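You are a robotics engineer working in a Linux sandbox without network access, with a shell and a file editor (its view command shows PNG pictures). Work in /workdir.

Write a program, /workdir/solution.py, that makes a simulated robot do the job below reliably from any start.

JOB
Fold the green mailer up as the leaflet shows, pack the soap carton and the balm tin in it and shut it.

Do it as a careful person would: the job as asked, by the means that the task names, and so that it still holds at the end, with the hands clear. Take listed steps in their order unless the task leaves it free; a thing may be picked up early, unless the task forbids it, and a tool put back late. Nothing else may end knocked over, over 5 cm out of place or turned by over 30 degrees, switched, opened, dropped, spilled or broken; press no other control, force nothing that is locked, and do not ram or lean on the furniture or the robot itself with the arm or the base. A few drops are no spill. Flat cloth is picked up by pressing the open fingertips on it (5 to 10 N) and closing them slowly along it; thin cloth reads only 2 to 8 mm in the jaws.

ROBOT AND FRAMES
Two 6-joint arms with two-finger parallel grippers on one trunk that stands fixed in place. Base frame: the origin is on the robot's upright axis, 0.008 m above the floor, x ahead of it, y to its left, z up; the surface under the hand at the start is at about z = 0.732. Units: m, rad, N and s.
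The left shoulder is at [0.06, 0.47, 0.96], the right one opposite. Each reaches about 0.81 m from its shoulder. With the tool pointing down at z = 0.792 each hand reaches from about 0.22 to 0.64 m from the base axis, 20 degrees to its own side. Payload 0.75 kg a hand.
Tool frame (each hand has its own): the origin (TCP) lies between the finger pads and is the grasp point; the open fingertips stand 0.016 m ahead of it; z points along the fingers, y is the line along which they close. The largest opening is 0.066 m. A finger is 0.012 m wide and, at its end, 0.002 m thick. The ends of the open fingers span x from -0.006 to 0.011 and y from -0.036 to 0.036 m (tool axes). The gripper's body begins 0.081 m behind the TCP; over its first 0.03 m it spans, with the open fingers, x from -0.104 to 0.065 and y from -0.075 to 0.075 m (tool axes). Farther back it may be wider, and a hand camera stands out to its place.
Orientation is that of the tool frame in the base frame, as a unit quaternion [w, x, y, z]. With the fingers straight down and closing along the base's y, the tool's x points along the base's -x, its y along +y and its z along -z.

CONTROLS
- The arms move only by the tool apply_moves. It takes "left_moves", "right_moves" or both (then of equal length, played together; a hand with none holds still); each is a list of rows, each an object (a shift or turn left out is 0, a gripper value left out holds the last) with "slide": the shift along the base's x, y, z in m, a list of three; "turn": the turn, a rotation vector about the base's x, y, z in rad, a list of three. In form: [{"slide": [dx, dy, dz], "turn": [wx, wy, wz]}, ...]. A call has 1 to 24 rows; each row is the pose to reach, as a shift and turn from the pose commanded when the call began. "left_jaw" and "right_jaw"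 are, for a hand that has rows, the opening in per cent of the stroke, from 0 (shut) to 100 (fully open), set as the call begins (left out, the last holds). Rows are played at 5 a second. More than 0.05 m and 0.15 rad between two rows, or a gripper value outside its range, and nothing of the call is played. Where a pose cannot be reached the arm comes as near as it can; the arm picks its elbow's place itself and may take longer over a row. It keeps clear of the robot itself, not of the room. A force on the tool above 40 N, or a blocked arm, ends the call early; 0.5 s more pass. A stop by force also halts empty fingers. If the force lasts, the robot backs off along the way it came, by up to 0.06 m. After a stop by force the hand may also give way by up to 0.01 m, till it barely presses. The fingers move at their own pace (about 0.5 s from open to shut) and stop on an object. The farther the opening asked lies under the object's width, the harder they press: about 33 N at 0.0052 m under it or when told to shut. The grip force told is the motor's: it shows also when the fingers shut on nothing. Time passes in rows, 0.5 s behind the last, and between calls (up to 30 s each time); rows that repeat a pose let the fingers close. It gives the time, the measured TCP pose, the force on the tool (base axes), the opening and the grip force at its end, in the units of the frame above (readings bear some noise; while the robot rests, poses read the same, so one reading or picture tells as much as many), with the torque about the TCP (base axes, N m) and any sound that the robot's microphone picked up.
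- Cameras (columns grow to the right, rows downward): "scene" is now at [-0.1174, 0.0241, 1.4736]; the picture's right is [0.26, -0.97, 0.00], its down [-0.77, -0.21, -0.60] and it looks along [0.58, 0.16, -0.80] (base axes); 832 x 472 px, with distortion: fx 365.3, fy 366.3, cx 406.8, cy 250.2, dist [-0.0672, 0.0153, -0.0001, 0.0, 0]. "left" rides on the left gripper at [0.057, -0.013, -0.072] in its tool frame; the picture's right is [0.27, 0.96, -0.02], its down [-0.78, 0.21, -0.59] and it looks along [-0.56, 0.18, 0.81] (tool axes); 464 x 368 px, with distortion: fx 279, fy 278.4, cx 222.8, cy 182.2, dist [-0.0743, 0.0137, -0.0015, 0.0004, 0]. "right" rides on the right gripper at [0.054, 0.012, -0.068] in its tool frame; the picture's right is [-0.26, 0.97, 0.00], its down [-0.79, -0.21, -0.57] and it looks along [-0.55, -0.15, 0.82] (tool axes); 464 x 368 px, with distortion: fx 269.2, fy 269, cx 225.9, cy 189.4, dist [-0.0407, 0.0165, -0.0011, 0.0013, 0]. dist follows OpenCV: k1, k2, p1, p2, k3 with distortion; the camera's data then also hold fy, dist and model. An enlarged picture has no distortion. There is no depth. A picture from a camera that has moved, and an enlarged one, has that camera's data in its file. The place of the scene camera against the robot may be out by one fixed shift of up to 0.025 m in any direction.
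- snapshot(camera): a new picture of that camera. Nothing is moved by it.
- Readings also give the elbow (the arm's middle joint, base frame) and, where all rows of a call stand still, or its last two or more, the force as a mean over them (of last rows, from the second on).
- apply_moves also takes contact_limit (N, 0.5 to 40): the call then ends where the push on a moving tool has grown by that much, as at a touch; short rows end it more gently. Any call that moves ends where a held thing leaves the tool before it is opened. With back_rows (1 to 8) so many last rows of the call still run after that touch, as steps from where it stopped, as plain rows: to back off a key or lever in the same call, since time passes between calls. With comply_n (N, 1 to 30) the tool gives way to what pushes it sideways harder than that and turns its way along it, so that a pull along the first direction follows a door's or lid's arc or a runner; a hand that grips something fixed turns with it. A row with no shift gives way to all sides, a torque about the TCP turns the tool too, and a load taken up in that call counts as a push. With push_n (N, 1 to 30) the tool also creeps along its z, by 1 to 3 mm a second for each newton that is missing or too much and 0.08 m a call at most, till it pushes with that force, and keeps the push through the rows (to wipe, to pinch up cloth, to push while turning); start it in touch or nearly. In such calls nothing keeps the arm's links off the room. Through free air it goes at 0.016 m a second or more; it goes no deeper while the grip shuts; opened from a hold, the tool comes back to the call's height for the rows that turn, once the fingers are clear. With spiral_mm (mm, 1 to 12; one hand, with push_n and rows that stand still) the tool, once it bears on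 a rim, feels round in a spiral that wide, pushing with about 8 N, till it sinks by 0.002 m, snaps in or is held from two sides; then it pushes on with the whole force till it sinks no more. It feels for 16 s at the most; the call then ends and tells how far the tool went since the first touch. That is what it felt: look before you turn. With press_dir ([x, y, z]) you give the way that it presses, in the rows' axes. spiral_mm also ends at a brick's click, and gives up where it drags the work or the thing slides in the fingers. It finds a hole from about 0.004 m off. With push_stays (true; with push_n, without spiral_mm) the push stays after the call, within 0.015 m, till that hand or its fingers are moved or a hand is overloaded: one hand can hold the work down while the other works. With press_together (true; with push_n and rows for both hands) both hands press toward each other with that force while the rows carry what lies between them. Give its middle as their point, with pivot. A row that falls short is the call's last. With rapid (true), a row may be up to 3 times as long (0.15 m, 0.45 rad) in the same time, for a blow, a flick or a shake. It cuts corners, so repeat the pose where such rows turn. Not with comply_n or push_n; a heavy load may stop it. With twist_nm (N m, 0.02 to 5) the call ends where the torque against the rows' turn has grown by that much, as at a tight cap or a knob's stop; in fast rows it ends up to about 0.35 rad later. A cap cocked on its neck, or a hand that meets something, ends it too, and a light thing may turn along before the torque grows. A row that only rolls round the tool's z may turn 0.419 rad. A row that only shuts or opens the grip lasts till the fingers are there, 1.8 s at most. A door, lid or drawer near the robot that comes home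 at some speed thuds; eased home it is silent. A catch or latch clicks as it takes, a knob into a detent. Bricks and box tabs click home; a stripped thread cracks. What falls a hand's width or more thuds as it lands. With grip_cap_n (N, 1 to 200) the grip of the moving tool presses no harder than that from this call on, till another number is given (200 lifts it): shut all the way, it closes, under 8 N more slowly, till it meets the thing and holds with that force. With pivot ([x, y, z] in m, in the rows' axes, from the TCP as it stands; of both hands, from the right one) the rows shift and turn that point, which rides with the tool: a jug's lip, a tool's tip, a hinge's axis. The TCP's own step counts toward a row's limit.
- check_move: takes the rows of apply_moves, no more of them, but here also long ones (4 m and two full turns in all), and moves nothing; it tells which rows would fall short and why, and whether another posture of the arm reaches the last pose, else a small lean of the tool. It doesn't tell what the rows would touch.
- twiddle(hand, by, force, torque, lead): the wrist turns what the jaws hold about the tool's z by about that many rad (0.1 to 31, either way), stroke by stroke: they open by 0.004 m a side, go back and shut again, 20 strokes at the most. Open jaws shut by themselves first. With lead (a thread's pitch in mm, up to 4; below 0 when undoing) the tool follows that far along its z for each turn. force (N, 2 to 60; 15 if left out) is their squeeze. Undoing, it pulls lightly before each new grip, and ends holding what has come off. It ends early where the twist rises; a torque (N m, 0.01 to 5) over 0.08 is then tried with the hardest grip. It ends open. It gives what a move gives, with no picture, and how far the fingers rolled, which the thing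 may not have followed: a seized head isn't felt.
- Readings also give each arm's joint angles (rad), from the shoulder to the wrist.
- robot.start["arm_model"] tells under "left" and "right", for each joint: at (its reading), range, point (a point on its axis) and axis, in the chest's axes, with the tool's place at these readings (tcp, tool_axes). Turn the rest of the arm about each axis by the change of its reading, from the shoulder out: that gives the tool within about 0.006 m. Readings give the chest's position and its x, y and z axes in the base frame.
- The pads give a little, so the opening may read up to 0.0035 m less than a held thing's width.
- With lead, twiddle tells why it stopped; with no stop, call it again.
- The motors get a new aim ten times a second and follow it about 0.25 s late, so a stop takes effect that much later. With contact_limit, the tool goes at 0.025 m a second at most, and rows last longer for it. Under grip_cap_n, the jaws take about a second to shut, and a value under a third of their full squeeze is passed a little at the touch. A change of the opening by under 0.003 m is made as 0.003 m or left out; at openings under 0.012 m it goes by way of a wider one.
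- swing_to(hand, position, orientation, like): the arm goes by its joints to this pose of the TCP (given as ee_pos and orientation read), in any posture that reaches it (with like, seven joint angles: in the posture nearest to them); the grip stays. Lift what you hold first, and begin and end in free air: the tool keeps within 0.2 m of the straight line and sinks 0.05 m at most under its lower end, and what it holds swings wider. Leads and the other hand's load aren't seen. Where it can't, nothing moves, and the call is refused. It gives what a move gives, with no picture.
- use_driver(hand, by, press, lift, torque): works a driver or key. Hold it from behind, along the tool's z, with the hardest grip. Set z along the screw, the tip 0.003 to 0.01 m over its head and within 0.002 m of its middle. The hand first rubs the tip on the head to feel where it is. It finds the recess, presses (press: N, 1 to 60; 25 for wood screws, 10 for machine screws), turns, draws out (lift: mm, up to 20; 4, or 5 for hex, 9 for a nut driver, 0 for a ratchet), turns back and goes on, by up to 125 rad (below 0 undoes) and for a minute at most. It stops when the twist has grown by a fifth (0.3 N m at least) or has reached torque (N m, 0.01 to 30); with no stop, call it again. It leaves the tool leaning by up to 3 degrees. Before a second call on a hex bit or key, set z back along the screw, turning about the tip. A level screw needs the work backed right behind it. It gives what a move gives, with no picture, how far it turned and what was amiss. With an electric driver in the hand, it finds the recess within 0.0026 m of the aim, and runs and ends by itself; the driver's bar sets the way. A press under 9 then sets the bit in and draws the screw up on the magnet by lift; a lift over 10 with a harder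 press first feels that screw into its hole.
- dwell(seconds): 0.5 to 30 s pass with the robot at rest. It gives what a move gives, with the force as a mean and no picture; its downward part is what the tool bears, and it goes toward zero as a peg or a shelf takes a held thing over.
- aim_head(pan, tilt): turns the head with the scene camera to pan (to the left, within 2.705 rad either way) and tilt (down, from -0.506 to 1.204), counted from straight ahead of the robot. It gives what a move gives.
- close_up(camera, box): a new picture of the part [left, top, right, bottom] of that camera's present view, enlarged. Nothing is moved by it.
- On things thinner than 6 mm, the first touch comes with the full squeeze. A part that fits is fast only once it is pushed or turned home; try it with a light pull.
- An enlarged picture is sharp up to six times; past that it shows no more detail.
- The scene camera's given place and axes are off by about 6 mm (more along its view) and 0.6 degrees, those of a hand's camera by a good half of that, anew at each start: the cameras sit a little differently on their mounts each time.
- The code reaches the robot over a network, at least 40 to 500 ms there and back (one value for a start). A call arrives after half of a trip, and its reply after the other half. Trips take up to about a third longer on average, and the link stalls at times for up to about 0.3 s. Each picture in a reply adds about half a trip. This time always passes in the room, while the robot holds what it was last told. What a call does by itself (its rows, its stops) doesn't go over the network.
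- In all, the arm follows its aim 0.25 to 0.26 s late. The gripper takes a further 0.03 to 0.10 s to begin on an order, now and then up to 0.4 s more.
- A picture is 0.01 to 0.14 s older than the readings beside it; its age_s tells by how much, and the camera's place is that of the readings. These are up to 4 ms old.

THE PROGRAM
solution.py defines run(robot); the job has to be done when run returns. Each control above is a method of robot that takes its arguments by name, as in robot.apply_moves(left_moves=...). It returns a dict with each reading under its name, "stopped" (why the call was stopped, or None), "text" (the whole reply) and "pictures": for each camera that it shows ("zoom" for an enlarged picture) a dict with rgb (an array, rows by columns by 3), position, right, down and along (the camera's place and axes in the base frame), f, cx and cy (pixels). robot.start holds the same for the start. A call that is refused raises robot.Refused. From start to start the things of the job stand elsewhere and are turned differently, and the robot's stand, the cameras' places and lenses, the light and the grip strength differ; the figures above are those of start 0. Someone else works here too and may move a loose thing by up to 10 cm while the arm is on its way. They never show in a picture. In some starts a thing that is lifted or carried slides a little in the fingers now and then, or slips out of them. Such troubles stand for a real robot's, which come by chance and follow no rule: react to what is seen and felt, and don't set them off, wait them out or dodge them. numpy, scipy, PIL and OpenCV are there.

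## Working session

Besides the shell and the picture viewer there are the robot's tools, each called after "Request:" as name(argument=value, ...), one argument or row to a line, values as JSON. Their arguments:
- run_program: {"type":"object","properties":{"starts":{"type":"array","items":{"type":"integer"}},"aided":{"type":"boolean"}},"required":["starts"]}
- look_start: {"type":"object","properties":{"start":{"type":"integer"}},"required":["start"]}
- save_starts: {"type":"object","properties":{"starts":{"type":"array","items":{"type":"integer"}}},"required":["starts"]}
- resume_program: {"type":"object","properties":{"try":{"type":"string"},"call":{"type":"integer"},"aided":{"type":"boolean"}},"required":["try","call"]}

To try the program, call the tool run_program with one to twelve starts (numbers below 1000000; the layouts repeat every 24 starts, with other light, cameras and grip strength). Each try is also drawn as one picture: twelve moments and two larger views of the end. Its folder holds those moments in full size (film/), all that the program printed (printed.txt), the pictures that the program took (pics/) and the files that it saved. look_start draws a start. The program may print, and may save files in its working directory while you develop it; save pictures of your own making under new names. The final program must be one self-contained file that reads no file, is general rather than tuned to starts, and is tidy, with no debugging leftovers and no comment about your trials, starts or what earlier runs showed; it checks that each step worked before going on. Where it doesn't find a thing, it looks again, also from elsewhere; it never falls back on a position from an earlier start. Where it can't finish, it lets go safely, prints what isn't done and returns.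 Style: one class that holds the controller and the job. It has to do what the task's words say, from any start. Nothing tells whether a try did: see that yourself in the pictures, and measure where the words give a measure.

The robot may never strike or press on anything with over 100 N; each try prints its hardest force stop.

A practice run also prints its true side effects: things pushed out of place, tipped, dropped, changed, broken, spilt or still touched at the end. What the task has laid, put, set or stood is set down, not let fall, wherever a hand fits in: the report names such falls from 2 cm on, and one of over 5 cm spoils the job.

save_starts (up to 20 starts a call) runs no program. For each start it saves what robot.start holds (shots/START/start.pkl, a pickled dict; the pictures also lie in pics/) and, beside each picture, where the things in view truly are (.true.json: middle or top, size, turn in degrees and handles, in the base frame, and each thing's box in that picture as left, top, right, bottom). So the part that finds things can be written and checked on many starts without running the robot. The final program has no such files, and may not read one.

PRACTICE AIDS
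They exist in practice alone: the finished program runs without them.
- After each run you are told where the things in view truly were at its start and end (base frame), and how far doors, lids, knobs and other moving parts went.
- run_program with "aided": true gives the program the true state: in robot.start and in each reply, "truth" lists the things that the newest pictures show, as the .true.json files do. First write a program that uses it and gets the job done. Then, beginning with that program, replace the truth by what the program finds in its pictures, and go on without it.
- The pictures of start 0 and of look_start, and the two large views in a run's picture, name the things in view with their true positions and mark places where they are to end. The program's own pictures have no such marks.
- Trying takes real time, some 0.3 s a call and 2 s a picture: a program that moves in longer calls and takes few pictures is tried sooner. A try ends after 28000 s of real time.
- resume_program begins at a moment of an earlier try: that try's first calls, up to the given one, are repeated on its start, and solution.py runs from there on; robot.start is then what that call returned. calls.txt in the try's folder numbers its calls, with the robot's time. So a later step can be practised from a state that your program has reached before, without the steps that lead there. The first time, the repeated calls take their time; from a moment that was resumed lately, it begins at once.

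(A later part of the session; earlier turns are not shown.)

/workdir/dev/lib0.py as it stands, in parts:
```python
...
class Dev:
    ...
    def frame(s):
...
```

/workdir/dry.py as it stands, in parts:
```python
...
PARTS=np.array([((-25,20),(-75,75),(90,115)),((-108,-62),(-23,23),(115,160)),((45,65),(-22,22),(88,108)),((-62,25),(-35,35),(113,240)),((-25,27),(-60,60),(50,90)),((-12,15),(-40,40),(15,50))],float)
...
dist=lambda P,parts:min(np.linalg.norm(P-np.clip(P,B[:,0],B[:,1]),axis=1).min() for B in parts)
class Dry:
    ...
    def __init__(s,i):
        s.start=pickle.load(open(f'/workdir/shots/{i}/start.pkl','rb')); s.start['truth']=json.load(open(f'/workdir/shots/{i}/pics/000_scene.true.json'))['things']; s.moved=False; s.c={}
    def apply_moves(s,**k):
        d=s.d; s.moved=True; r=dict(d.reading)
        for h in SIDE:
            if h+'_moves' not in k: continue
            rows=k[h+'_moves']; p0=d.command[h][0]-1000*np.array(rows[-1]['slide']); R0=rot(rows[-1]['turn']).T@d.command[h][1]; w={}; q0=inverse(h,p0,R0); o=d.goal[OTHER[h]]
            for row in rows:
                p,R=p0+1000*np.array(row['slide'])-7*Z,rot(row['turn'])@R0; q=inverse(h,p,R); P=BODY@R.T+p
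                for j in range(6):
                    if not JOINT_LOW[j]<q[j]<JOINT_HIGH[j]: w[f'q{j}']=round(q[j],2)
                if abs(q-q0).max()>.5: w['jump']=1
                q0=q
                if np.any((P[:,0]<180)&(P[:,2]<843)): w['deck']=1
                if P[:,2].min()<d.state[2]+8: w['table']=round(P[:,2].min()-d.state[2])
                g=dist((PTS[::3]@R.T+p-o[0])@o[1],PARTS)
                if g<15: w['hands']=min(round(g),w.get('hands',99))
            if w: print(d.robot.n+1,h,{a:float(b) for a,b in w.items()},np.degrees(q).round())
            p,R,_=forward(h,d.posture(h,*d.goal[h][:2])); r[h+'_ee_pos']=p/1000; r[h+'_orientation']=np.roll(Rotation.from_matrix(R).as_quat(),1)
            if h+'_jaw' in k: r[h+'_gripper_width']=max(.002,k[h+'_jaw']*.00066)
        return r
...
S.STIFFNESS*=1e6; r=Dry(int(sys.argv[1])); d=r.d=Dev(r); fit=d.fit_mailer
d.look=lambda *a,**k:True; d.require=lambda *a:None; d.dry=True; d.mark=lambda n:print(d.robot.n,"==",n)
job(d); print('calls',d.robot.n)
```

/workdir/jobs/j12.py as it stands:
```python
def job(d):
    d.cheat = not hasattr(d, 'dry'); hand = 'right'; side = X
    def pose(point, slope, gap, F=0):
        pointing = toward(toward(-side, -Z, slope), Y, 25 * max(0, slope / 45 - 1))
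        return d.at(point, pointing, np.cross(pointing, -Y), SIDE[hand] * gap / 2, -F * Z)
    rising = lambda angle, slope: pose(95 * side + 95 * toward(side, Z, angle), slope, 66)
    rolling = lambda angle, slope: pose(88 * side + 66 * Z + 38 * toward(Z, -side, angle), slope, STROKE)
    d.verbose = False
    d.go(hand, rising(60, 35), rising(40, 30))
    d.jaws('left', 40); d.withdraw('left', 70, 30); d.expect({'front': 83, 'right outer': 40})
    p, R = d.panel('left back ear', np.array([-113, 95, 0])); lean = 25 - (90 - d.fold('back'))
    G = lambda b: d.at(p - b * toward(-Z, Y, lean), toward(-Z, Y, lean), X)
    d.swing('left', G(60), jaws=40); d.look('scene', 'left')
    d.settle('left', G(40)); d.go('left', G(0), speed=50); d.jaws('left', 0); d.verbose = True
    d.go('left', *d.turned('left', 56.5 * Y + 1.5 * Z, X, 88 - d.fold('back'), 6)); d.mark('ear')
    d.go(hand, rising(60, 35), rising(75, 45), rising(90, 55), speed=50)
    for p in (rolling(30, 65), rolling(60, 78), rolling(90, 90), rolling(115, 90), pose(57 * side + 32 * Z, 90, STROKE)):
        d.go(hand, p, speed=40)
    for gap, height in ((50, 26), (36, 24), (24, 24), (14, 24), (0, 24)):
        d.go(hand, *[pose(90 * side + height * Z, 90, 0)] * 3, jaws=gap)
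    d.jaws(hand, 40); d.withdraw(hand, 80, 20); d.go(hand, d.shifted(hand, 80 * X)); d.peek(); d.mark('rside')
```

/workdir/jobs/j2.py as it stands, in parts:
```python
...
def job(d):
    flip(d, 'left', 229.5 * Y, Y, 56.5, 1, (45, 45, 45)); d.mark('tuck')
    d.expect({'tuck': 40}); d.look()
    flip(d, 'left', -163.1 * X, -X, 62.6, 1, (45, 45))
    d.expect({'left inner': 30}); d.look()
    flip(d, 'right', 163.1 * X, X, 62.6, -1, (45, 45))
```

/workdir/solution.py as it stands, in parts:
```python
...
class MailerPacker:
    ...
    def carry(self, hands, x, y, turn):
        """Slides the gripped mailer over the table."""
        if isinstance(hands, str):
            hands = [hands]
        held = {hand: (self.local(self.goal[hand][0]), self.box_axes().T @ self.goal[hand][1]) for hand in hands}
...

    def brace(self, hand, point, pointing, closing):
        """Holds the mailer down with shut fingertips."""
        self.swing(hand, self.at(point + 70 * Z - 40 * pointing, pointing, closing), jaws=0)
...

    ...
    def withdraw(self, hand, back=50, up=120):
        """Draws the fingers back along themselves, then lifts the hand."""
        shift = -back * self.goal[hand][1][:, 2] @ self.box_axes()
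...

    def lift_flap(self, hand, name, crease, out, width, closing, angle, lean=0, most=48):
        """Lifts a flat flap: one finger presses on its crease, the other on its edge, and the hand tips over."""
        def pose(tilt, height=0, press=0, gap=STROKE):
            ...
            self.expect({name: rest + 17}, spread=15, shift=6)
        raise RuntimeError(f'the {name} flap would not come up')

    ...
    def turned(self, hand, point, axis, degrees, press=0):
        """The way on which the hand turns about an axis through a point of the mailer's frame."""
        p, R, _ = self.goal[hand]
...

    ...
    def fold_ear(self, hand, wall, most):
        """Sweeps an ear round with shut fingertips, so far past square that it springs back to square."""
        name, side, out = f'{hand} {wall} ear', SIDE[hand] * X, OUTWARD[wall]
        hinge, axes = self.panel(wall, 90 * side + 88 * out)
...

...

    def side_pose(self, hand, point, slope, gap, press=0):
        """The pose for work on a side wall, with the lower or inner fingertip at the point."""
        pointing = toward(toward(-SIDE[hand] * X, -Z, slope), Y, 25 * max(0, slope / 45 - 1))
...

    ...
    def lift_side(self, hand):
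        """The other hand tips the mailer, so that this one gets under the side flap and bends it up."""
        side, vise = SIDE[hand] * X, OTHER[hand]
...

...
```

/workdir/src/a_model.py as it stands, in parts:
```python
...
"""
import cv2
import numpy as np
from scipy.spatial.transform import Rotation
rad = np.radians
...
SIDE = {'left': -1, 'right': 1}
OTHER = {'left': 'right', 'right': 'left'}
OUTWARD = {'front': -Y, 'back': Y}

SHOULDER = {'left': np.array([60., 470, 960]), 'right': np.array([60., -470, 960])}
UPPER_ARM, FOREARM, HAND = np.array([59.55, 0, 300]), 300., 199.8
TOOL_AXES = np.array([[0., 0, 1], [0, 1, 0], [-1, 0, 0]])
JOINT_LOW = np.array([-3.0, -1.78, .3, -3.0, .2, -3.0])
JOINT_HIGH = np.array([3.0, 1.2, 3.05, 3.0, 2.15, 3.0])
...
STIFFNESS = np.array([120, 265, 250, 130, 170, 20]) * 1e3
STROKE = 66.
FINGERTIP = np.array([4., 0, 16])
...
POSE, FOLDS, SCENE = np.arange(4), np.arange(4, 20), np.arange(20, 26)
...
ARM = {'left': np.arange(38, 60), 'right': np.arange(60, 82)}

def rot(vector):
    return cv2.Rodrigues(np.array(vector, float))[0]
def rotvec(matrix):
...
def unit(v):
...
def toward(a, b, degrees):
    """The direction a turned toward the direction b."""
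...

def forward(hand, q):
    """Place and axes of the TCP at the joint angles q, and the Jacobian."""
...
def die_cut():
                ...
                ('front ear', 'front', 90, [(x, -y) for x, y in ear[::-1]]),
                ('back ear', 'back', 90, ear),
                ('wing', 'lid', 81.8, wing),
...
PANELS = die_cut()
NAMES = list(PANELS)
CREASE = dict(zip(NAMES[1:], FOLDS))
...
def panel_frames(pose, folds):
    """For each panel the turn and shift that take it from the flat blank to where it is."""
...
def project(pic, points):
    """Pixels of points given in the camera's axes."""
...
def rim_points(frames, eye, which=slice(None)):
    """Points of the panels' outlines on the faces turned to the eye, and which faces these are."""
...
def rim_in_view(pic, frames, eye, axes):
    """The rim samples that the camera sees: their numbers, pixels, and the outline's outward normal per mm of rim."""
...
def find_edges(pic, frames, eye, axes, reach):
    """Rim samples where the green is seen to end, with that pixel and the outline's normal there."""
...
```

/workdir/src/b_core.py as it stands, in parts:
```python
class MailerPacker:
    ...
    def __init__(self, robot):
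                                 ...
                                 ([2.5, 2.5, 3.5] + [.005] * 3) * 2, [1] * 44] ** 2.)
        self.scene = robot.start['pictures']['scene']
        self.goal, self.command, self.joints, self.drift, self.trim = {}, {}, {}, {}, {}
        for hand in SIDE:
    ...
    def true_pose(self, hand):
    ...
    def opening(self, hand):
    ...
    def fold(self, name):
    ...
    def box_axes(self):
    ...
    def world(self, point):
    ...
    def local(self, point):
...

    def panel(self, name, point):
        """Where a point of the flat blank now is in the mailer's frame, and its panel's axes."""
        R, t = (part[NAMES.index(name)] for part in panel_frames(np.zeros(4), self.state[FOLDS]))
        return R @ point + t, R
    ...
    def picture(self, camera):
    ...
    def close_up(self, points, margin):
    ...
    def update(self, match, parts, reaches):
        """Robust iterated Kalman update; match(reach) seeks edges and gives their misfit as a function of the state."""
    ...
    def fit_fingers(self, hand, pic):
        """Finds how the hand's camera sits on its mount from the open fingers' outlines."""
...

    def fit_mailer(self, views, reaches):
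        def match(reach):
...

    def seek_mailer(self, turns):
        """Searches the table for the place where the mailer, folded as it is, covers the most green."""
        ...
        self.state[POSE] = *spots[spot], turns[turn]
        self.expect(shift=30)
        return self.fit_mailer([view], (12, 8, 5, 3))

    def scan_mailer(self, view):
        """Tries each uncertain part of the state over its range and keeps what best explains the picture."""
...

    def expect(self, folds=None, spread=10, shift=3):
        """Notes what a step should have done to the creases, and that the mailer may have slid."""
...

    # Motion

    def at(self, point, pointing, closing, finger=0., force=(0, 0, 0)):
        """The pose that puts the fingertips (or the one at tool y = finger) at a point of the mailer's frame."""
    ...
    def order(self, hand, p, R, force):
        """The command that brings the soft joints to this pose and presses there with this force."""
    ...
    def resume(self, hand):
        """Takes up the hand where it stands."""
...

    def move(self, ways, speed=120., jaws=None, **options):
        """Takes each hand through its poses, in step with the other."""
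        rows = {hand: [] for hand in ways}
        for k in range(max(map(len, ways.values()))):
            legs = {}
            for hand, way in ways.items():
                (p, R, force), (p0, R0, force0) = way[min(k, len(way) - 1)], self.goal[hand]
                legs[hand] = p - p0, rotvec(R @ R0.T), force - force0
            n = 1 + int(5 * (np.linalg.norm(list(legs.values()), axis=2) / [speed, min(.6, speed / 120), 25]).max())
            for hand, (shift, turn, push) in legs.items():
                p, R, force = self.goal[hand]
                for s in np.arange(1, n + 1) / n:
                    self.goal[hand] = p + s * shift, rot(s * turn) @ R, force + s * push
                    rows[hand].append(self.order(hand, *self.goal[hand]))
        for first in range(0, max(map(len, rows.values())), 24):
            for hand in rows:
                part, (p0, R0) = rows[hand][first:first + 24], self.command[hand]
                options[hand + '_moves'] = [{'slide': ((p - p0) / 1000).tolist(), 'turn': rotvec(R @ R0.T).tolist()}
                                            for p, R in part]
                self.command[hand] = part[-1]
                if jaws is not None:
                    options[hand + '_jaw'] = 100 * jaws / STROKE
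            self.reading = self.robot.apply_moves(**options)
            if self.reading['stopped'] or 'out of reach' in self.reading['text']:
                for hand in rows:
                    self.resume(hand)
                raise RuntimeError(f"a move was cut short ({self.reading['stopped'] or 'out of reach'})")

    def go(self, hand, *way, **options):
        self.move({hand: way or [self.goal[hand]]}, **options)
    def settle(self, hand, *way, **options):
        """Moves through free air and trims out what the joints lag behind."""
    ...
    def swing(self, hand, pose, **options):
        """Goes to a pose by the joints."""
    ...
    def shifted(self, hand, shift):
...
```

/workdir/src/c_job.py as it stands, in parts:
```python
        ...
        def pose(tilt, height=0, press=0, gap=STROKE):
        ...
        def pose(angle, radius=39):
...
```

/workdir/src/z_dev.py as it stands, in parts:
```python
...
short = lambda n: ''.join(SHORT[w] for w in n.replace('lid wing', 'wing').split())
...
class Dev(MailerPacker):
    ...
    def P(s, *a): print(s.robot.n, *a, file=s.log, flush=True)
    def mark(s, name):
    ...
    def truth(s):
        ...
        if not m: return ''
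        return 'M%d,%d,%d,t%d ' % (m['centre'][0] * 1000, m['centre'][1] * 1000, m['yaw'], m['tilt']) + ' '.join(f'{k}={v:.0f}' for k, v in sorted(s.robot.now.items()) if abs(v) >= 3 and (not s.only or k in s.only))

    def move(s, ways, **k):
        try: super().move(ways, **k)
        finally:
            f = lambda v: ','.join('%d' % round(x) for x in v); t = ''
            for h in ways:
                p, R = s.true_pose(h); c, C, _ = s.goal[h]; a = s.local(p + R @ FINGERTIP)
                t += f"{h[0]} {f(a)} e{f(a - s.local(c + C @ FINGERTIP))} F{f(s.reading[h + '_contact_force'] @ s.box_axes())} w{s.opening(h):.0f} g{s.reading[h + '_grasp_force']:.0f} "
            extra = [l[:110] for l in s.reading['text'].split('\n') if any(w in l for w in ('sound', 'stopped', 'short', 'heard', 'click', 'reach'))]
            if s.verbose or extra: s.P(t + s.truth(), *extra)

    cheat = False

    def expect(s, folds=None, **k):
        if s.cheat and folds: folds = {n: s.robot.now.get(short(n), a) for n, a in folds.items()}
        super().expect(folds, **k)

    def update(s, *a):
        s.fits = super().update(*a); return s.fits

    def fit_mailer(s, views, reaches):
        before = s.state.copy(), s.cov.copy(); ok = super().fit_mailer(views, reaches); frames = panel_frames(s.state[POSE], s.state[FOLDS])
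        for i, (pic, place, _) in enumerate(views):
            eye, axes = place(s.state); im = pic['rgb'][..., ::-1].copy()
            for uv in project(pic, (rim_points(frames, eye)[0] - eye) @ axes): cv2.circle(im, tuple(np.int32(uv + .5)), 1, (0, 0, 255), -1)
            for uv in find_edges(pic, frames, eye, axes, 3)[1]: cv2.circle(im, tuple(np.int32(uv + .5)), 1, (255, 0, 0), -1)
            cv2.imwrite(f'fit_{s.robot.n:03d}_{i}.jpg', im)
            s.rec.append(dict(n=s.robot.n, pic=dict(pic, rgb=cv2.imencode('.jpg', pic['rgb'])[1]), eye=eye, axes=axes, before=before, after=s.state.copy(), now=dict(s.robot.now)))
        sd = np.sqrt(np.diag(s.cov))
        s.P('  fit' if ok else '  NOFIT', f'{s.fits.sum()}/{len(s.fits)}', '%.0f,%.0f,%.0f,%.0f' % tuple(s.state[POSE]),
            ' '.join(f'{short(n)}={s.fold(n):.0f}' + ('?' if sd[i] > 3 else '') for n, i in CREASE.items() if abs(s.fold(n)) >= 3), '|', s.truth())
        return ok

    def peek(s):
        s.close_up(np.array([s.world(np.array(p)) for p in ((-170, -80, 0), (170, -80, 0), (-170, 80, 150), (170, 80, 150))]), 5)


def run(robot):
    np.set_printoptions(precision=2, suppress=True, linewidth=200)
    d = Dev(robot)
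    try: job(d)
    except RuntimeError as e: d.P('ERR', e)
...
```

```bash
cd /workdir && python3 - <<'E'
s=open('src/b_core.py').read()
s=s.replace('''        self.goal, self.command,''','''        self.doubt, self.loose, self.holds = np.zeros(82), set(), {}
        self.goal, self.command,''')
s=s.replace('''        self.expect(shift=30)
        return self.fit_mailer([view], (12, 8, 5, 3))''','''        self.cov[POSE, POSE] += np.square([30, 30, 0, 15])
        require(self.fit_mailer(view, (12, 8, 5, 3)), 'the mailer is not to be seen')''')
a=s.index("    def fit_mailer"); b=s.index("    def seek_mailer")
s=s[:a]+'''    def fit_mailer(self, view, reaches):
        """Fits the state to the mailer's edges in a picture, unless too few of them agree."""
        pic, place, parts = view

        def match(reach):
            k, seen, normal = find_edges(pic, panel_frames(self.state[POSE], self.state[FOLDS]), *place(self.state), reach)

            def misfit(x):
                eye, axes = place(x)
                points = rim_points(panel_frames(x[POSE], x[FOLDS]), eye, k)[0]
                return ((project(pic, (points - eye) @ axes) - seen) * normal).sum(1)
            return misfit
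        before = self.state, self.cov
        fits = self.update(match, [*POSE, *self.loose, *parts], reaches)
        if fits.sum() < max(25, .55 * len(fits)):
            self.state, self.cov = before
            return False
        return True

'''+s[b:]
a=s.index("    def expect(self"); b=s.index("    # Motion")
s=s[:a]+'''    def expect(self, folds, doubt=10):
        """Notes what a step should have done to the creases; those beyond doubt are locked."""
        for name, angle in folds.items():
            self.state[CREASE[name]], self.doubt[CREASE[name]] = angle, doubt
            (self.loose.add if doubt else self.loose.discard)(CREASE[name])

    def look(self, hand=None, reach=20):
        """Finds the mailer anew with the scene camera, and then how a hand stands to it."""
        self.doubt[POSE] = 13, 13, 0, 4
        for i in self.loose:
            self.doubt[i] = max(self.doubt[i], 8)
        for _ in range(5):
            before = self.state[POSE]
            view = self.close_up(rim_points(panel_frames(before, self.state[FOLDS]), Z)[0], 25)
            self.scan_mailer(view)
            if (np.abs(self.state[POSE] - before) <= 2 * self.doubt[POSE]).all():
                break
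        self.cov += np.diag(np.minimum(self.doubt, 5) ** 2)
        self.doubt[:] = 0
        require(self.fit_mailer(view, (5, 4, 3)), 'the mailer is not where it should be')
        if hand:
            self.cov[ARM[hand][:6], ARM[hand][:6]] += .3 ** 2
            self.fit_mailer(self.picture(hand), np.geomspace(reach, 3, 6).round())

'''+s[b:]
a=s.index("    def move(self"); b=s.index("    def go(self")
s=s[:a]+'''    def move(self, ways, speed=120., jaws=None, **options):
        """Takes each hand through its poses, in step with the other."""
        rows = [{hand: self.goal[hand] for hand in ways}]
        for poses in zip(*ways.values()):
            legs = {hand: (start, (p - start[0], rotvec(R @ start[1].T), force - start[2]))
                    for (hand, start), (p, R, force) in zip(rows[-1].items(), poses)}
            n = 1 + int(5 * max((np.linalg.norm(leg, axis=1) / [speed, min(.6, speed / 120), 25]).max() for _, leg in legs.values()))
            rows += [{hand: (p + s * shift, rot(s * turn) @ R, force + s * push)
                      for hand, ((p, R, force), (shift, turn, push)) in legs.items()} for s in np.arange(1, n + 1) / n]
        del rows[0]
        while rows:
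            for hand in ways:
                (p0, R0), orders = self.command[hand], [self.order(hand, *row[hand]) for row in rows[:24]]
                options[hand + '_moves'] = [{'slide': ((p - p0) / 1000).tolist(), 'turn': rotvec(R @ R0.T).tolist()}
                                            for p, R in orders]
                self.command[hand], self.goal[hand] = orders[-1], rows[:24][-1][hand]
                if jaws is not None:
                    options[hand + '_jaw'] = 100 * jaws / STROKE
            self.reading = self.robot.apply_moves(**options)
            stop = self.reading['stopped']
            if stop:
                for hand in ways:
                    self.resume(hand)
                require('left the tool' in stop, stop)
            require('out of reach' not in self.reading['text'], 'a pose is out of reach')
            del rows[:int(re.search(r'row (\\d+)', stop)[1]) if stop else 24]

'''+s[b:]
open('src/b_core.py','w').write(s)
s=open('src/a_model.py').read()
s=s.replace("import cv2\n","import re\n\nimport cv2\n",1).replace('''def rot(vector)''','''def require(condition, trouble):
    if not condition:
        raise RuntimeError(trouble)


def rot(vector)''').replace('''def forward(hand''','''def behind(pose, distance):
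    """The pose drawn back along the fingers."""
    return pose[0] - distance * pose[1][:, 2], pose[1], 0 * Z


def forward(hand''')
open('src/a_model.py','w').write(s)
E
grep -h -B1 -A1 "out of reach" runs/*/log.txt | cut -c1-260 | tail -8; grep -h -o "commanded pose.\{0,80\}" runs/*/printed.txt runs/*/log.txt dev/*.py | sort | uniq -c; grep -n "stopped" dev/lib0.py
```

```text
--
74   fit 322/334 338,234,733,-92 tuck=62 | M348,234,-92,t0 
75 l -22,-93,21 e0,0,0 F2,2,5 w66 M348,234,-92,t0  left hand out of reach, approached as far as the arm can: row 6 (row 6: the arm would meet the robot's body; s
75 ERR a move was cut short (out of reach)
--
138 l 1,-62,117 e1,14,5 F-3,0,8 w2 M405,231,-97,t1 RbE=1 Rt=1 b=109 f=73 lid=42 tuck=-13
139 l 2,-77,94 e0,0,0 F-2,1,6 w2 M405,231,-97,t1 RbE=1 Rt=1 b=115 f=73 lid=48 tuck=-22 left hand out of reach, approached as far as the arm can: row 2 (row 2: the arm would meet the robot's body; s
139 ERR a move was cut short (out of reach)
      2 commanded pose is now the mea
      6 commanded pose is now the measured one
      8 commanded pose is now the measured one)
      1 commanded pose now lies on the row's line, as far along as the tool got
      1 commanded pose now lies on the row's line, as far along as the tool got [] 12.2
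72:        s.P(t,*[l[:150] for l in r['text'].split('\n') if any(w in l for w in('sound','stopped','short','heard','click'))])
96:            if s.r['stopped'] or 'out of reach' in s.r['text']:
```

```bash
cd /workdir && cat > src/c_job.py <<'E'

    def turned(self, hand, point, axis, degrees, press=0):
        """The way on which the hand turns about an axis through a point of the mailer's frame."""
        p, R, _ = self.goal[hand]
        point, axis = self.world(point), self.box_axes() @ axis
        turns = [rot(axis * rad(angle)) for angle in np.linspace(0, degrees, int(abs(degrees) / 10) + 2)[1:]]
        return [(point + turn @ (p - point), turn @ R, -press * Z) for turn in turns]

    def span(self, hand, point):
        """The level way, in the mailer's axes, from the hand's shoulder to a point."""
        return (point - self.local(SHOULDER[hand])) * [1, 1, 0]

    def jaws(self, hand, width):
        self.go(hand, *[self.goal[hand]] * 4, jaws=width, grip_cap_n=200)

    def withdraw(self, hand, back, up=10):
        """Draws the fingers back along themselves, then lifts the hand."""
        shift = -back * self.goal[hand][1][:, 2] @ self.box_axes()
        self.go(hand, self.shifted(hand, 3 * Z), self.shifted(hand, shift), self.shifted(hand, shift + up * Z))

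    def park(self, hand):
        self.let_go(hand)
        self.swing(hand, (np.array([330., 110 - 330 * SIDE[hand], 960]), np.c_[-X, Y, -Z], 0 * Z))

    # Holds

    def take(self, hand, name, grip, clear, width=50):
        """Shuts the fingers on a panel; grip() gives the pose, and the fingers are free so far back from it."""
        if self.holds.get(hand, [None])[0] == name:
            return
        self.let_go(hand)
        self.swing(hand, behind(grip(), clear + 35), jaws=width)
        self.look(hand)
        self.settle(hand, behind(grip(), clear))
        self.holds[hand] = name, clear, .7 * width
        self.go(hand, grip(), speed=60)
        self.jaws(hand, 0)
        require(self.opening(hand) > EMPTY, f'the fingers missed the {name}')

    def let_go(self, hand):
        if hand in self.holds:
            _, clear, width = self.holds.pop(hand)
            if width:
                self.jaws(hand, width)
            self.withdraw(hand, clear + 35)

    def brace(self, hand, point, slope):
        """Holds the mailer down with shut fingertips."""
        self.let_go(hand)
        axes = toward(-SIDE[hand] * X, -Z, slope), -SIDE[hand] * Y
        self.swing(hand, behind(self.at(point + 70 * Z, *axes), 40), jaws=0)
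        self.settle(hand, self.at(point + 15 * Z, *axes))
        self.holds[hand] = 'brace', 35, 0
        self.go(hand, self.at(point, *axes), self.at(point, *axes, force=-12 * Z), speed=40)

    def carry(self, x, y, turn):
        """Slides the gripped mailer over the table."""
        held = {hand: (self.local(self.goal[hand][0]), self.box_axes().T @ self.goal[hand][1]) for hand in self.holds}
        ways = {hand: [] for hand in held}
        for self.state[POSE] in np.linspace(self.state[POSE], [x, y, self.state[2], turn], 6):
            for hand, (p, R) in held.items():
                ways[hand].append((self.world(p), self.box_axes() @ R, 0 * Z))
        self.move(ways, speed=60)
        require(min(map(self.opening, held)) > EMPTY, 'the mailer slipped from the fingers')

    def take_wall(self, hand, wall, x=40, slope=50, least=80):
        """Grips the front or back wall by its rim, from the hand's own side, and stands it upright."""
        s, out = SIDE[hand], OUTWARD[wall]

        def grip():
            up = toward(out, Z, max(self.fold(wall), least))
            return self.at(FOOT[wall] + s * x * X + 39 * up, toward(-s * X, -up, slope), s * np.cross(X, up))
        self.take(hand, wall + ' wall', grip, 45)
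        self.expect({wall: max(self.fold(wall), least)})
        self.bend_wall(hand, wall, 90)

    def bend_wall(self, hand, wall, angle, press=2):
        self.go(hand, *self.turned(hand, FOOT[wall], np.cross(OUTWARD[wall], Z), angle - self.fold(wall), press), speed=70)
        self.expect({wall: angle})

    def crease_wall(self, hand, wall):
        """Holds the gripped wall so far past upright that it springs back to upright."""
        self.bend_wall(hand, wall, 144)
        self.robot.dwell(seconds=20)
        self.bend_wall(hand, wall, 90)
        require(self.opening(hand) > EMPTY, f'the {wall} wall slipped from the fingers')

    # Flaps that lie flat

    def flap_pose(self, crease, out, tilt, height=0, press=0, gap=STROKE, closing=1):
        """The pose with one fingertip on a point and the other farther out, tipped over by tilt."""
        return self.at(crease + (3 + height) * Z, toward(-Z, out, tilt), closing * out, -closing * gap / 2, -press * Z)

    def lift_flap(self, name, crease, out, width, angle, closing=1):
        """Lifts a flat flap: one finger presses on its crease, the other on its edge, and the hand tips over."""
        def pose(*args, **kwargs):
            return self.flap_pose(crease + place * out, out, *args, closing=closing, **kwargs)
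        hand, place = 'left', -3
        self.let_go(hand)
        self.swing(hand, pose(0, 90), jaws=STROKE)
        for _ in range(8):
            self.look(hand)
            rest = self.fold(name)
            if rest > angle:
                return
            place = max(-3, width * np.cos(rad(rest)) + 4 - STROKE)
            self.settle(hand, pose(-2, 70), pose(-2, 10), speed=80)
            self.go(hand, pose(-2), pose(-2, press=12), speed=30)
            gap = width * np.cos(rad(rest)) - place
            self.go(hand, *[pose(-2, press=12, gap=gap)] * 3, jaws=gap - 20, grip_cap_n=7)
            gap = self.opening(hand)
            self.go(hand, *[pose(tilt, press=12, gap=gap) for tilt in np.linspace(10, 47, 4)])
            self.robot.dwell(seconds=5)
            self.go(hand, *[pose(47, 8, gap=gap)] * 4, jaws=min(STROKE, gap + 20))
            self.go(hand, pose(37, 40), pose(0, 70), jaws=STROKE)
            self.expect({name: rest + 15}, 15)
        raise RuntimeError(f'the {name} flap would not come up')

    def seize_flap(self, name, crease, out, width):
        """Lifts a flap and shuts the fingers on it, which stands it upright."""
        hand, pose = 'left', partial(self.flap_pose, crease - 3 * out, out, 0)
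        self.lift_flap(name, crease, out, width, 45)
        self.settle(hand, pose(70), pose(10), speed=80)
        self.holds[hand] = name, 40, 50
        self.go(hand, pose(), pose(press=10), speed=30)
        for gap in (54, 42, 32, 22, 12, 0):
            self.go(hand, *[pose(press=10, gap=gap)] * 3, jaws=gap, grip_cap_n=8)
        require(EMPTY < self.opening(hand) < 10, f'the fingers did not get the {name} flap')
        self.jaws(hand, 0)
        self.expect({name: 90})

    # The steps of the job

    def calibrate(self):
        """Finds the mailer, and learns from views of it how far cameras and arms are out."""
        self.seek_mailer(np.arange(-180, 180, 8))
        for hand in SIDE:
            self.fit_fingers(hand, self.robot.start['pictures'][hand])
            self.look(hand, 40)
        for hand in SIDE:
            span = self.span(hand, 60 * Y)
            out = unit(span)
            point = 60 * Y - span + out * np.clip(span @ out - 90, 300, 540)
            for height, turn, lean in ((160, 0, 0), (140, 35, 25), (140, -35, -25)):
                across = np.cross(Z, rot(Z * rad(turn)) @ out)
                self.swing(hand, self.at(point + height * Z, toward(toward(-Z, out, 10), across, lean), across), jaws=STROKE)
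                self.look(hand, 40)
            self.park(hand)

    def fetch(self):
        """Draws the mailer near by its left flap if its far end is out of reach."""
        if np.linalg.norm(self.span('left', 260 * Y)) > 570:
            self.seize_flap('left inner', -163.1 * X, -X, 62.6)
            self.carry(*NEAR)
            self.go('left', *self.turned('left', -163.1 * X + 1.5 * Z, Y, -45, 2))
            self.let_go('left')
            self.expect({'left inner': 35}, 15)
            self.look()
            require(np.linalg.norm(self.span('left', 260 * Y)) < 570, 'the mailer is still out of reach')

    def lift_back(self):
        """Swings the lid over by its tuck, which brings the back wall up far enough to be gripped."""
        self.seize_flap('tuck', 229.5 * Y, Y, 56.5)
        self.carry(*NEAR)
        self.look()
        self.brace('right', np.array([108, -5, 3.]), 42)
        self.go('left', *[self.at(FOOT['back'] + 172 * toward(Y, Z, angle), toward(-Z, Y, max(0, angle - 40) * .3), Y)
                          for angle in [*range(5, 121, 5), 120, 120, *range(115, 54, -5)]], speed=100)
        self.let_go('right')
        self.carry(395, 235, -95)
        self.let_go('left')
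        self.expect({'back': 48, 'lid': 8, 'tuck': 30})
        self.look()
        require(self.fold('back') > 30, 'the back wall did not come up')

    def fold_front(self):
        self.brace('right', np.array([150, 0, 3.]), 55)
        self.lift_flap('front', np.array([-25, -56.5, 0]), -Y, 63.5, 48, -1)
        self.take_wall('left', 'front', 25, 90, 68)
        self.let_go('right')
        self.crease_wall('left', 'front')

    def fold_back(self):
        self.take_wall('left', 'front')
        self.carry(375, 228, -112)
        self.take_wall('right', 'back', 115, 55, 50)
        self.park('left')
        self.crease_wall('right', 'back')
        self.carry(375, 228, -95)
        self.let_go('right')
        self.expect({'front': 86, 'back': 86})
        self.look()
        require(self.fold('back') > 70, 'the back wall does not stay up')

    def sweep(self, hand, name, hinge, slope, skew=0):
        """Sweeps an ear or a wing round with shut fingertips, so far past square that it springs back to square."""
        side = SIDE[hand] * X

        def pose(angle, radius=39):
            point, axes = self.panel(PANELS[name][0], PANELS[name][1] + hinge * Y)
            point += radius * toward(side, axes[:, 2], angle) + 4 * toward(side, axes[:, 2], angle - 90)
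            ahead = toward(-side, Y, np.interp(angle, (30, 100), (0, skew)))
            return self.at(point, toward(ahead, -Z, slope), np.cross(Z, ahead))
        self.let_go(hand)
        self.swing(hand, behind(pose(-32, 45), 70), jaws=0)
        self.look()
        self.settle(hand, behind(pose(-32, 45), 35))
        self.go(hand, pose(-32, 45), *map(pose, np.linspace(0, 153, 11)), speed=70)
        self.robot.dwell(seconds=8)
        self.go(hand, *map(pose, np.linspace(153, 60, 6)), pose(35, 80), behind(pose(35, 90), 50), speed=70)
        self.expect({name: 80}, 30)
        self.look()
        require(self.fold(name) > 62, f'the {name} does not stay folded')

    def fold_ear(self, hand, wall):
        self.take_wall(OTHER[hand], 'front')
        self.sweep(hand, f'{hand} {wall} ear', 88 * OUTWARD[wall][1], 47, 42 if wall == 'back' else -8)

    def side_pose(self, hand, point, slope=90, gap=0, press=0):
        """The pose for work on a side wall, with the lower or inner fingertip at the point."""
        pointing = toward(toward(-SIDE[hand] * X, -Z, slope), Y, 25 * max(0, slope / 45 - 1))
        return self.at(point, pointing, np.cross(Y, pointing), SIDE[hand] * gap / 2, -press * Z)

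    def under_side(self, hand, angle, slope=30, gap=0):
        side = SIDE[hand] * X
        return self.side_pose(hand, 95 * side + 95 * toward(side, Z, angle), slope, gap)

    def take_side(self, hand):
        self.take(hand, 'side wall', lambda: self.side_pose(hand, 90 * SIDE[hand] * X - 8 * Y + 38 * Z), 50, 40)

    def lift_side(self, hand):
        """The other hand tips the mailer, so that this one gets under the side flap and bends it up."""
        side, vise = SIDE[hand] * X, OTHER[hand]
        level = self.goal[vise]
        self.let_go(hand)
        self.swing(hand, self.side_pose(hand, 255 * side + 90 * Z, 30), jaws=0)
        self.go(vise, *self.turned(vise, -93 * side, np.cross(side, Z), 24))
        self.settle(hand, self.side_pose(hand, 225 * side + 64 * Z, 30))
        self.go(hand, self.under_side(hand, 40), speed=60)
        self.go(vise, *self.turned(vise, -93 * side, np.cross(side, Z), -24), level, speed=50)
        self.expect({hand + ' outer': 35, hand + ' inner': self.fold(hand + ' inner') + 10})

    def roll_side(self, hand):
        """Stands a side wall up, rolls its inner half over the ears and presses it home."""
        side = SIDE[hand] * X
        self.go(hand, self.under_side(hand, 50), speed=60)
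        self.go(hand, self.under_side(hand, 60, 35, STROKE), self.under_side(hand, 75, 45, STROKE), jaws=STROKE)
        way = [self.side_pose(hand, 88 * side + 66 * Z + 38 * toward(Z, -side, angle), slope, STROKE)
               for angle, slope in ((30, 65), (60, 78), (90, 90), (115, 90))]
        self.go(hand, self.under_side(hand, 90, 55, STROKE), *way, self.side_pose(hand, 57 * side + 32 * Z, 90, STROKE), speed=45)
        self.holds[hand] = 'side wall', 70, 30
        for gap, height in ((54, 20), (44, 13), (30, 13), (14, 13), (0, 13)):
            self.go(hand, *[self.side_pose(hand, 90 * side + height * Z)] * 3, jaws=gap, grip_cap_n=200)
        self.go(hand, self.side_pose(hand, 90 * side + 12 * Z, press=22), speed=30)
        self.go(hand, self.side_pose(hand, 90 * side + 10 * Z))
        self.expect({f'{hand} {part}': angle for part, angle in LOCKED.items()}, 0)

    def fold_right_side(self):
        def ear():
            return self.at(self.panel('left back ear', [-113, 95, 0])[0], toward(-Z, Y, self.fold('back') - 65), X)
        self.take_wall('left', 'front')
        self.carry(372, 230, -80)
        self.lift_side('right')
        self.holds['right'] = 'side flap', 50, 0
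        self.carry(372, 120, -90)
        self.take('left', 'back ear', ear, 40, 40)
        self.bend_wall('left', 'back', 88, 6)
        self.look()
        self.roll_side('right')

    def fold_left_side(self):
        self.take_side('right')
        self.lift_side('left')
        self.look()
        self.roll_side('left')
        self.expect({'front': 89.5, 'back': 89.5}, 0)
E
cat > src/d_job.py <<'E'

    def lid_grip(self, hand, x, along, tuck=None):
        """The pose that holds the tuck, or with along < 0 the lid, from the hand's own side."""
        folds = self.state.copy()
        if tuck is not None:
            folds[CREASE['tuck']] = tuck
        s = SIDE[hand]
        point, axes = self.panel('tuck' if along > 0 else 'lid', [s * x, 229.5 + along, 0], folds)
        return self.at(point, -s * X, -s * axes[:, 2])

    def take_tuck(self, hand, x=62, along=42):
        self.take(hand, 'tuck', lambda: self.lid_grip(hand, x, along), 75, 28)

    def fold_tuck(self):
        if abs(self.state[3] + 88) > 10:
            self.take_side('left')
            self.carry(350, 120, -88)
        self.take('left', 'lid', lambda: self.lid_grip('left', 68, -42), 85, 40)
        self.go('left', *self.turned('left', LID_HINGE, X, -8 - self.fold('lid')))
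        self.expect({'lid': -8})
        self.take_tuck('right', 55, 36)
        self.go('right', *[self.lid_grip('right', 55, 36, angle) for angle in np.linspace(self.fold('tuck'), 145, 14)])
        self.robot.dwell(seconds=10)
        self.go('right', *[self.lid_grip('right', 55, 36, angle) for angle in np.linspace(145, 85, 6)])
        self.expect({'tuck': 85, 'right wing': -10})
        require(self.opening('right') > EMPTY, 'the tuck slipped from the fingers')

    def fold_wing(self, hand):
        self.take_tuck(OTHER[hand])
        self.sweep(hand, hand + ' wing', 178, 22)

    def shut(self):
        """Cups the lid's edge, pinches the tuck in so that it passes the front wall, and presses the lid home."""
        def pose(lid, below, tilt, gap=STROKE, off=1.5, press=0):
            pointing = toward(-Z, Y, tilt)
            point = LID_HINGE + (109.9 - below) * toward(Z, -Y, lid) + off * toward(Y, Z, lid)
            return self.at(point, pointing, np.cross(X, pointing), gap / 2, -press * Z)
        hand = 'left'
        self.let_go(hand)
        self.withdraw(hand, 0, 60)
        self.look()
        lid = min(self.fold('lid'), 46)
        tilt = np.interp(lid, (10, 46), (-25, -2))
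        self.swing(hand, behind(pose(lid, 14, tilt, off=8), 60), jaws=STROKE)
        self.settle(hand, behind(pose(lid, 14, tilt, off=8), 25))
        self.go(hand, pose(lid, 14, tilt, off=6), speed=40)
        for angle, below, tilt in ((18, 22, -22), (32, 32, -14), (46, 42, -2)):
            if angle >= lid:
                self.settle(hand, pose(angle, below, tilt), speed=40)
        for gap, tilt in ((58, 2), (50, 6)):
            self.go(hand, *[pose(47, 42, tilt, gap)] * 2, jaws=gap)
        self.settle(hand, pose(57, 42, 14, 50), speed=40)
        self.go(hand, pose(70, 42, 22, 50), speed=40)
        self.go(hand, pose(73, 42, 10), pose(75, 42, 0), jaws=STROKE)
        self.go(hand, pose(82, 42, -5), pose(90, 42, -10), pose(90, 42, -10, press=12), speed=40)
        self.robot.dwell(seconds=15)
        self.go(hand, pose(90, 42, -10, off=10), pose(90, 42, -10, off=80))
        self.expect({'lid': 80, 'tuck': 88}, 20)
        for hand in SIDE:
            self.park(hand)
        self.look()
        require(self.fold('lid') > 84, 'the lid does not stay shut')
E
python3 - <<'E'
s=open('src/a_model.py').read()
s=s.replace("import re\n","import re\nfrom functools import partial\n")
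s=s.replace("""'back': Y}
""","""'back': Y}
FOOT = {wall: 56.5 * out + 1.5 * Z for wall, out in OUTWARD.items()}
LID_HINGE = 56.5 * Y + 64.6 * Z
LOCKED = {'front ear': 90, 'back ear': 90, 'outer': 90, 'top': 81, 'inner': 99}
NEAR = 290, 238, -84
""").replace("STROKE = 66.","STROKE, EMPTY = 66., .8")
open('src/a_model.py','w').write(s)
s=open('src/b_core.py').read()
s=s.replace("def panel(self, name, point):","def panel(self, name, point, state=None):").replace("""        R, t = (part[NAMES.index(name)] for part in panel_frames(np.zeros(4), self.state[FOLDS]))""","""        R, t = (part[NAMES.index(name)] for part in panel_frames(np.zeros(4), (self.state if state is None else state)[FOLDS]))""")
open('src/b_core.py','w').write(s)
s=open('src/z_dev.py').read()
a=s.index("    def move(s"); 
s=s[:a]+'''    def move(s, ways, **k):
        try: super().move(ways, **k)
        finally:
            f = lambda v: ','.join('%d' % round(x) for x in v); t = ''
            for h in ways:
                p, R = s.true_pose(h); c, C, _ = s.goal[h]; a = s.local(p + R @ FINGERTIP)
                t += f"{h[0]} {f(a)} e{f(a - s.local(c + C @ FINGERTIP))} F{f(s.reading[h + '_contact_force'] @ s.box_axes())} w{s.opening(h):.1f} g{s.reading[h + '_grasp_force']:.0f} "
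            extra = ['!' + l[:170] for l in s.reading['text'].split('\\n') if any(w in l for w in ('sound', 'stopped', 'short', 'heard', 'click', 'reach'))]
            who = [f.name for f in traceback.extract_stack()[::-1] if f.name not in ('move', 'go', 'settle')][0]
            s.P(who, t + s.truth(), *extra)

    def update(s, *a):
        s.fits = super().update(*a); return s.fits

    def fit_mailer(s, view, reaches):
        tips = lambda: np.array([s.local(p + R @ FINGERTIP) for p, R in map(s.true_pose, SIDE)])
        t0 = tips(); ok = super().fit_mailer(view, reaches); frames = panel_frames(s.state[POSE], s.state[FOLDS]); pic, place, parts = view
        eye, axes = place(s.state); im = pic['rgb'][..., ::-1].copy()
        for uv in rim_in_view(pic, frames, eye, axes)[1]: cv2.circle(im, tuple(np.int32(uv + .5)), 1, (0, 0, 255), -1)
        for uv in find_edges(pic, frames, eye, axes, 3)[1]: cv2.circle(im, tuple(np.int32(uv + .5)), 1, (255, 0, 0), -1)
        cv2.imwrite(f'fit_{s.robot.n:03d}.jpg', im)
        head = ('fit' if ok else '!NOFIT') + f' {s.fits.sum()}/{len(s.fits)}'
        if len(parts) > 6: s.P('hand' + head, (tips() - t0)[int(parts[0] > 30)].round(1)); return ok
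        s.rec.append(dict(n=s.robot.n, pic=dict(pic, rgb=cv2.imencode('.jpg', pic['rgb'])[1]), eye=eye, axes=axes, after=s.state.copy(), now=dict(s.robot.now), before=getattr(s, 'pre', None)))
        m = s.robot.T.get('green mailer'); off = ''
        if m: off = 'off %.0f,%.0f,%.0f,%.0f t%d' % (*(np.r_[np.array(m['centre']) * 1000 - 1.5 * Z, m['yaw']] - s.state[POSE]), m['tilt'])
        now = s.robot.now
        s.P(head, '%.0f,%.0f,%.0f,%.0f' % tuple(s.state[POSE]), off,
            ' '.join(f'{short(n)}={s.fold(n):.0f}' + (f'(#{now[short(n)]:.0f})' if abs(now.get(short(n), s.fold(n)) - s.fold(n)) > 6 else '') for n in CREASE if max(abs(s.fold(n)), abs(now.get(short(n), 0))) >= 4 and (CREASE[n] in s.loose or s.fold(n) == 0)))
        return ok

    def scan_mailer(s, view):
        s.pre = s.state.copy(), s.doubt.copy(); super().scan_mailer(view)

    def peek(s):
        s.close_up(np.array([s.world(np.array(p)) for p in ((-170, -80, 0), (170, -80, 0), (-170, 80, 150), (170, 80, 150))]), 5)

    def steps(s, *names):
        for n in names:
            f, *a = n.split(':'); getattr(s, f)(*a); s.mark(n.replace(':', '_'))


def run(robot):
    np.set_printoptions(precision=2, suppress=True, linewidth=200)
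    d = Dev(robot)
    try: job(d)
    except RuntimeError as e: d.P('!ERR', e)
    except Exception: d.P('!', traceback.format_exc()[-700:])
    finally: pickle.dump(d.rec, open('rec.pkl', 'wb'))
'''
s=s.replace("if abs(v) >= 3 and (not s.only or k in s.only))","if abs(v) >= 3 and not (k[0] in 'LR' and k[1] != 'W' and s.fold({'L': 'left', 'R': 'right'}[k[0]] + ' inner') > 98))")
open('src/z_dev.py','w').write(s)
E
sed -i 's#src/c_job.py#src/c_job.py src/d_job.py#' mk
python3 - <<'E'
s=open('/workdir/dry.py').read()
s=s.replace("            if w: print(","""                if s.swinging:
                    card=rim_points(panel_frames(d.state[POSE],d.state[FOLDS]),Z)[0]; g=dist((card-p)@R,np.r_[PARTS,[[(-5,12),(-30,30),(0,16)]]])
                    if g<10: w['card']=min(round(g),w.get('card',99))
                if h=='right' and np.any((P[:,1]<10)&(P[:,2]<d.state[2]+36)): w['items']=1
            if w: print(""").replace("s.moved=False;","s.moved=False; s.swinging=False;")
s=s.replace("d.require=lambda *a:None;","S.require=lambda *a:None;").replace("job(d); print","""def sw(*a,**k):
    r.swinging=True; Dev.swing(d,*a,**k); r.swinging=False
d.swing=sw
job(d); print""").replace('print(d.robot.n,"==",n)','print("=",n,end=" ")').replace("if w: print(d.robot.n+1","if w: print('\\n',d.robot.n+1,[f.name for f in traceback.extract_stack()[::-1] if f.name not in('move','go','settle','apply_moves','f','sw','swing')][0]")
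open('/workdir/dry.py','w').write(s)
E
cat > jobs/a1.py <<'E'
def job(d):
    d.steps(*'calibrate fetch lift_back fold_front fold_back fold_ear:left:back fold_ear:left:front fold_ear:right:back fold_ear:right:front fold_right_side fold_left_side'.split())
    d.let_go('right'); d.carry(335, 108, -60); d.park('left'); d.park('right'); d.look(); d.mark('tray')
    d.steps(*'fold_tuck fold_wing:left fold_wing:right shut'.split())
E
./mk a1; python3 dry.py 10
```

```text
= calibrate 
 50 fetch left {'table': 7.0} [ 22.  32. 146. -72.  46.  88.]

 51 jaws left {'table': 7.0} [ 22.  32. 146. -72.  46.  88.]
= fetch = lift_back = fold_front 
 152 park left {'card': 0.0} [ -6. -14. 124.   0.  68.  -7.]

 153 bend_wall right {'deck': 1.0, 'table': 6.0} [ 78.  64.  61. -82.  50.  48.]
= fold_back 
 159 take right {'card': 0.0} [ 65.  44.  70.  22.  26. -37.]
= fold_ear_left_back = fold_ear_left_front 
 183 sweep right {'card': 0.0} [ 45.  48.  70.  48.  36. -74.]

 185 sweep right {'q1': 1.22} [ 66.  70.  34. -26.  36.  39.]

 187 sweep right {'q1': 1.22} [ 51.  36.  93.  66.  23. -88.]
= fold_ear_right_back = fold_ear_right_front 
 197 lift_side left {'q5': 3.13} [   0.   32.  147. -100.   64.  179.]

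 200 lift_side left {'q5': 3.01} [-19.  18. 144. -98.  35. 154.]

 204 take left {'card': 0.0} [-47.  13. 117.  26.  36. 114.]
= fold_right_side 
 221 lift_side left {'card': 1.0} [ -9.  22. 123. -26.  57.  82.]
= fold_left_side 
 241 withdraw left {'hands': 0.0} [ -72.   14.  113.   29.   59. -119.]

 242 park left {'hands': 7.0, 'card': 0.0} [ -9. -12. 124.   1.  68. -11.]
= tray 
 245 take left {'card': 0.0} [ -69.   15.  114.   28.   59. -114.]
= fold_tuck = fold_wing_left = fold_wing_right = shut calls 307
```

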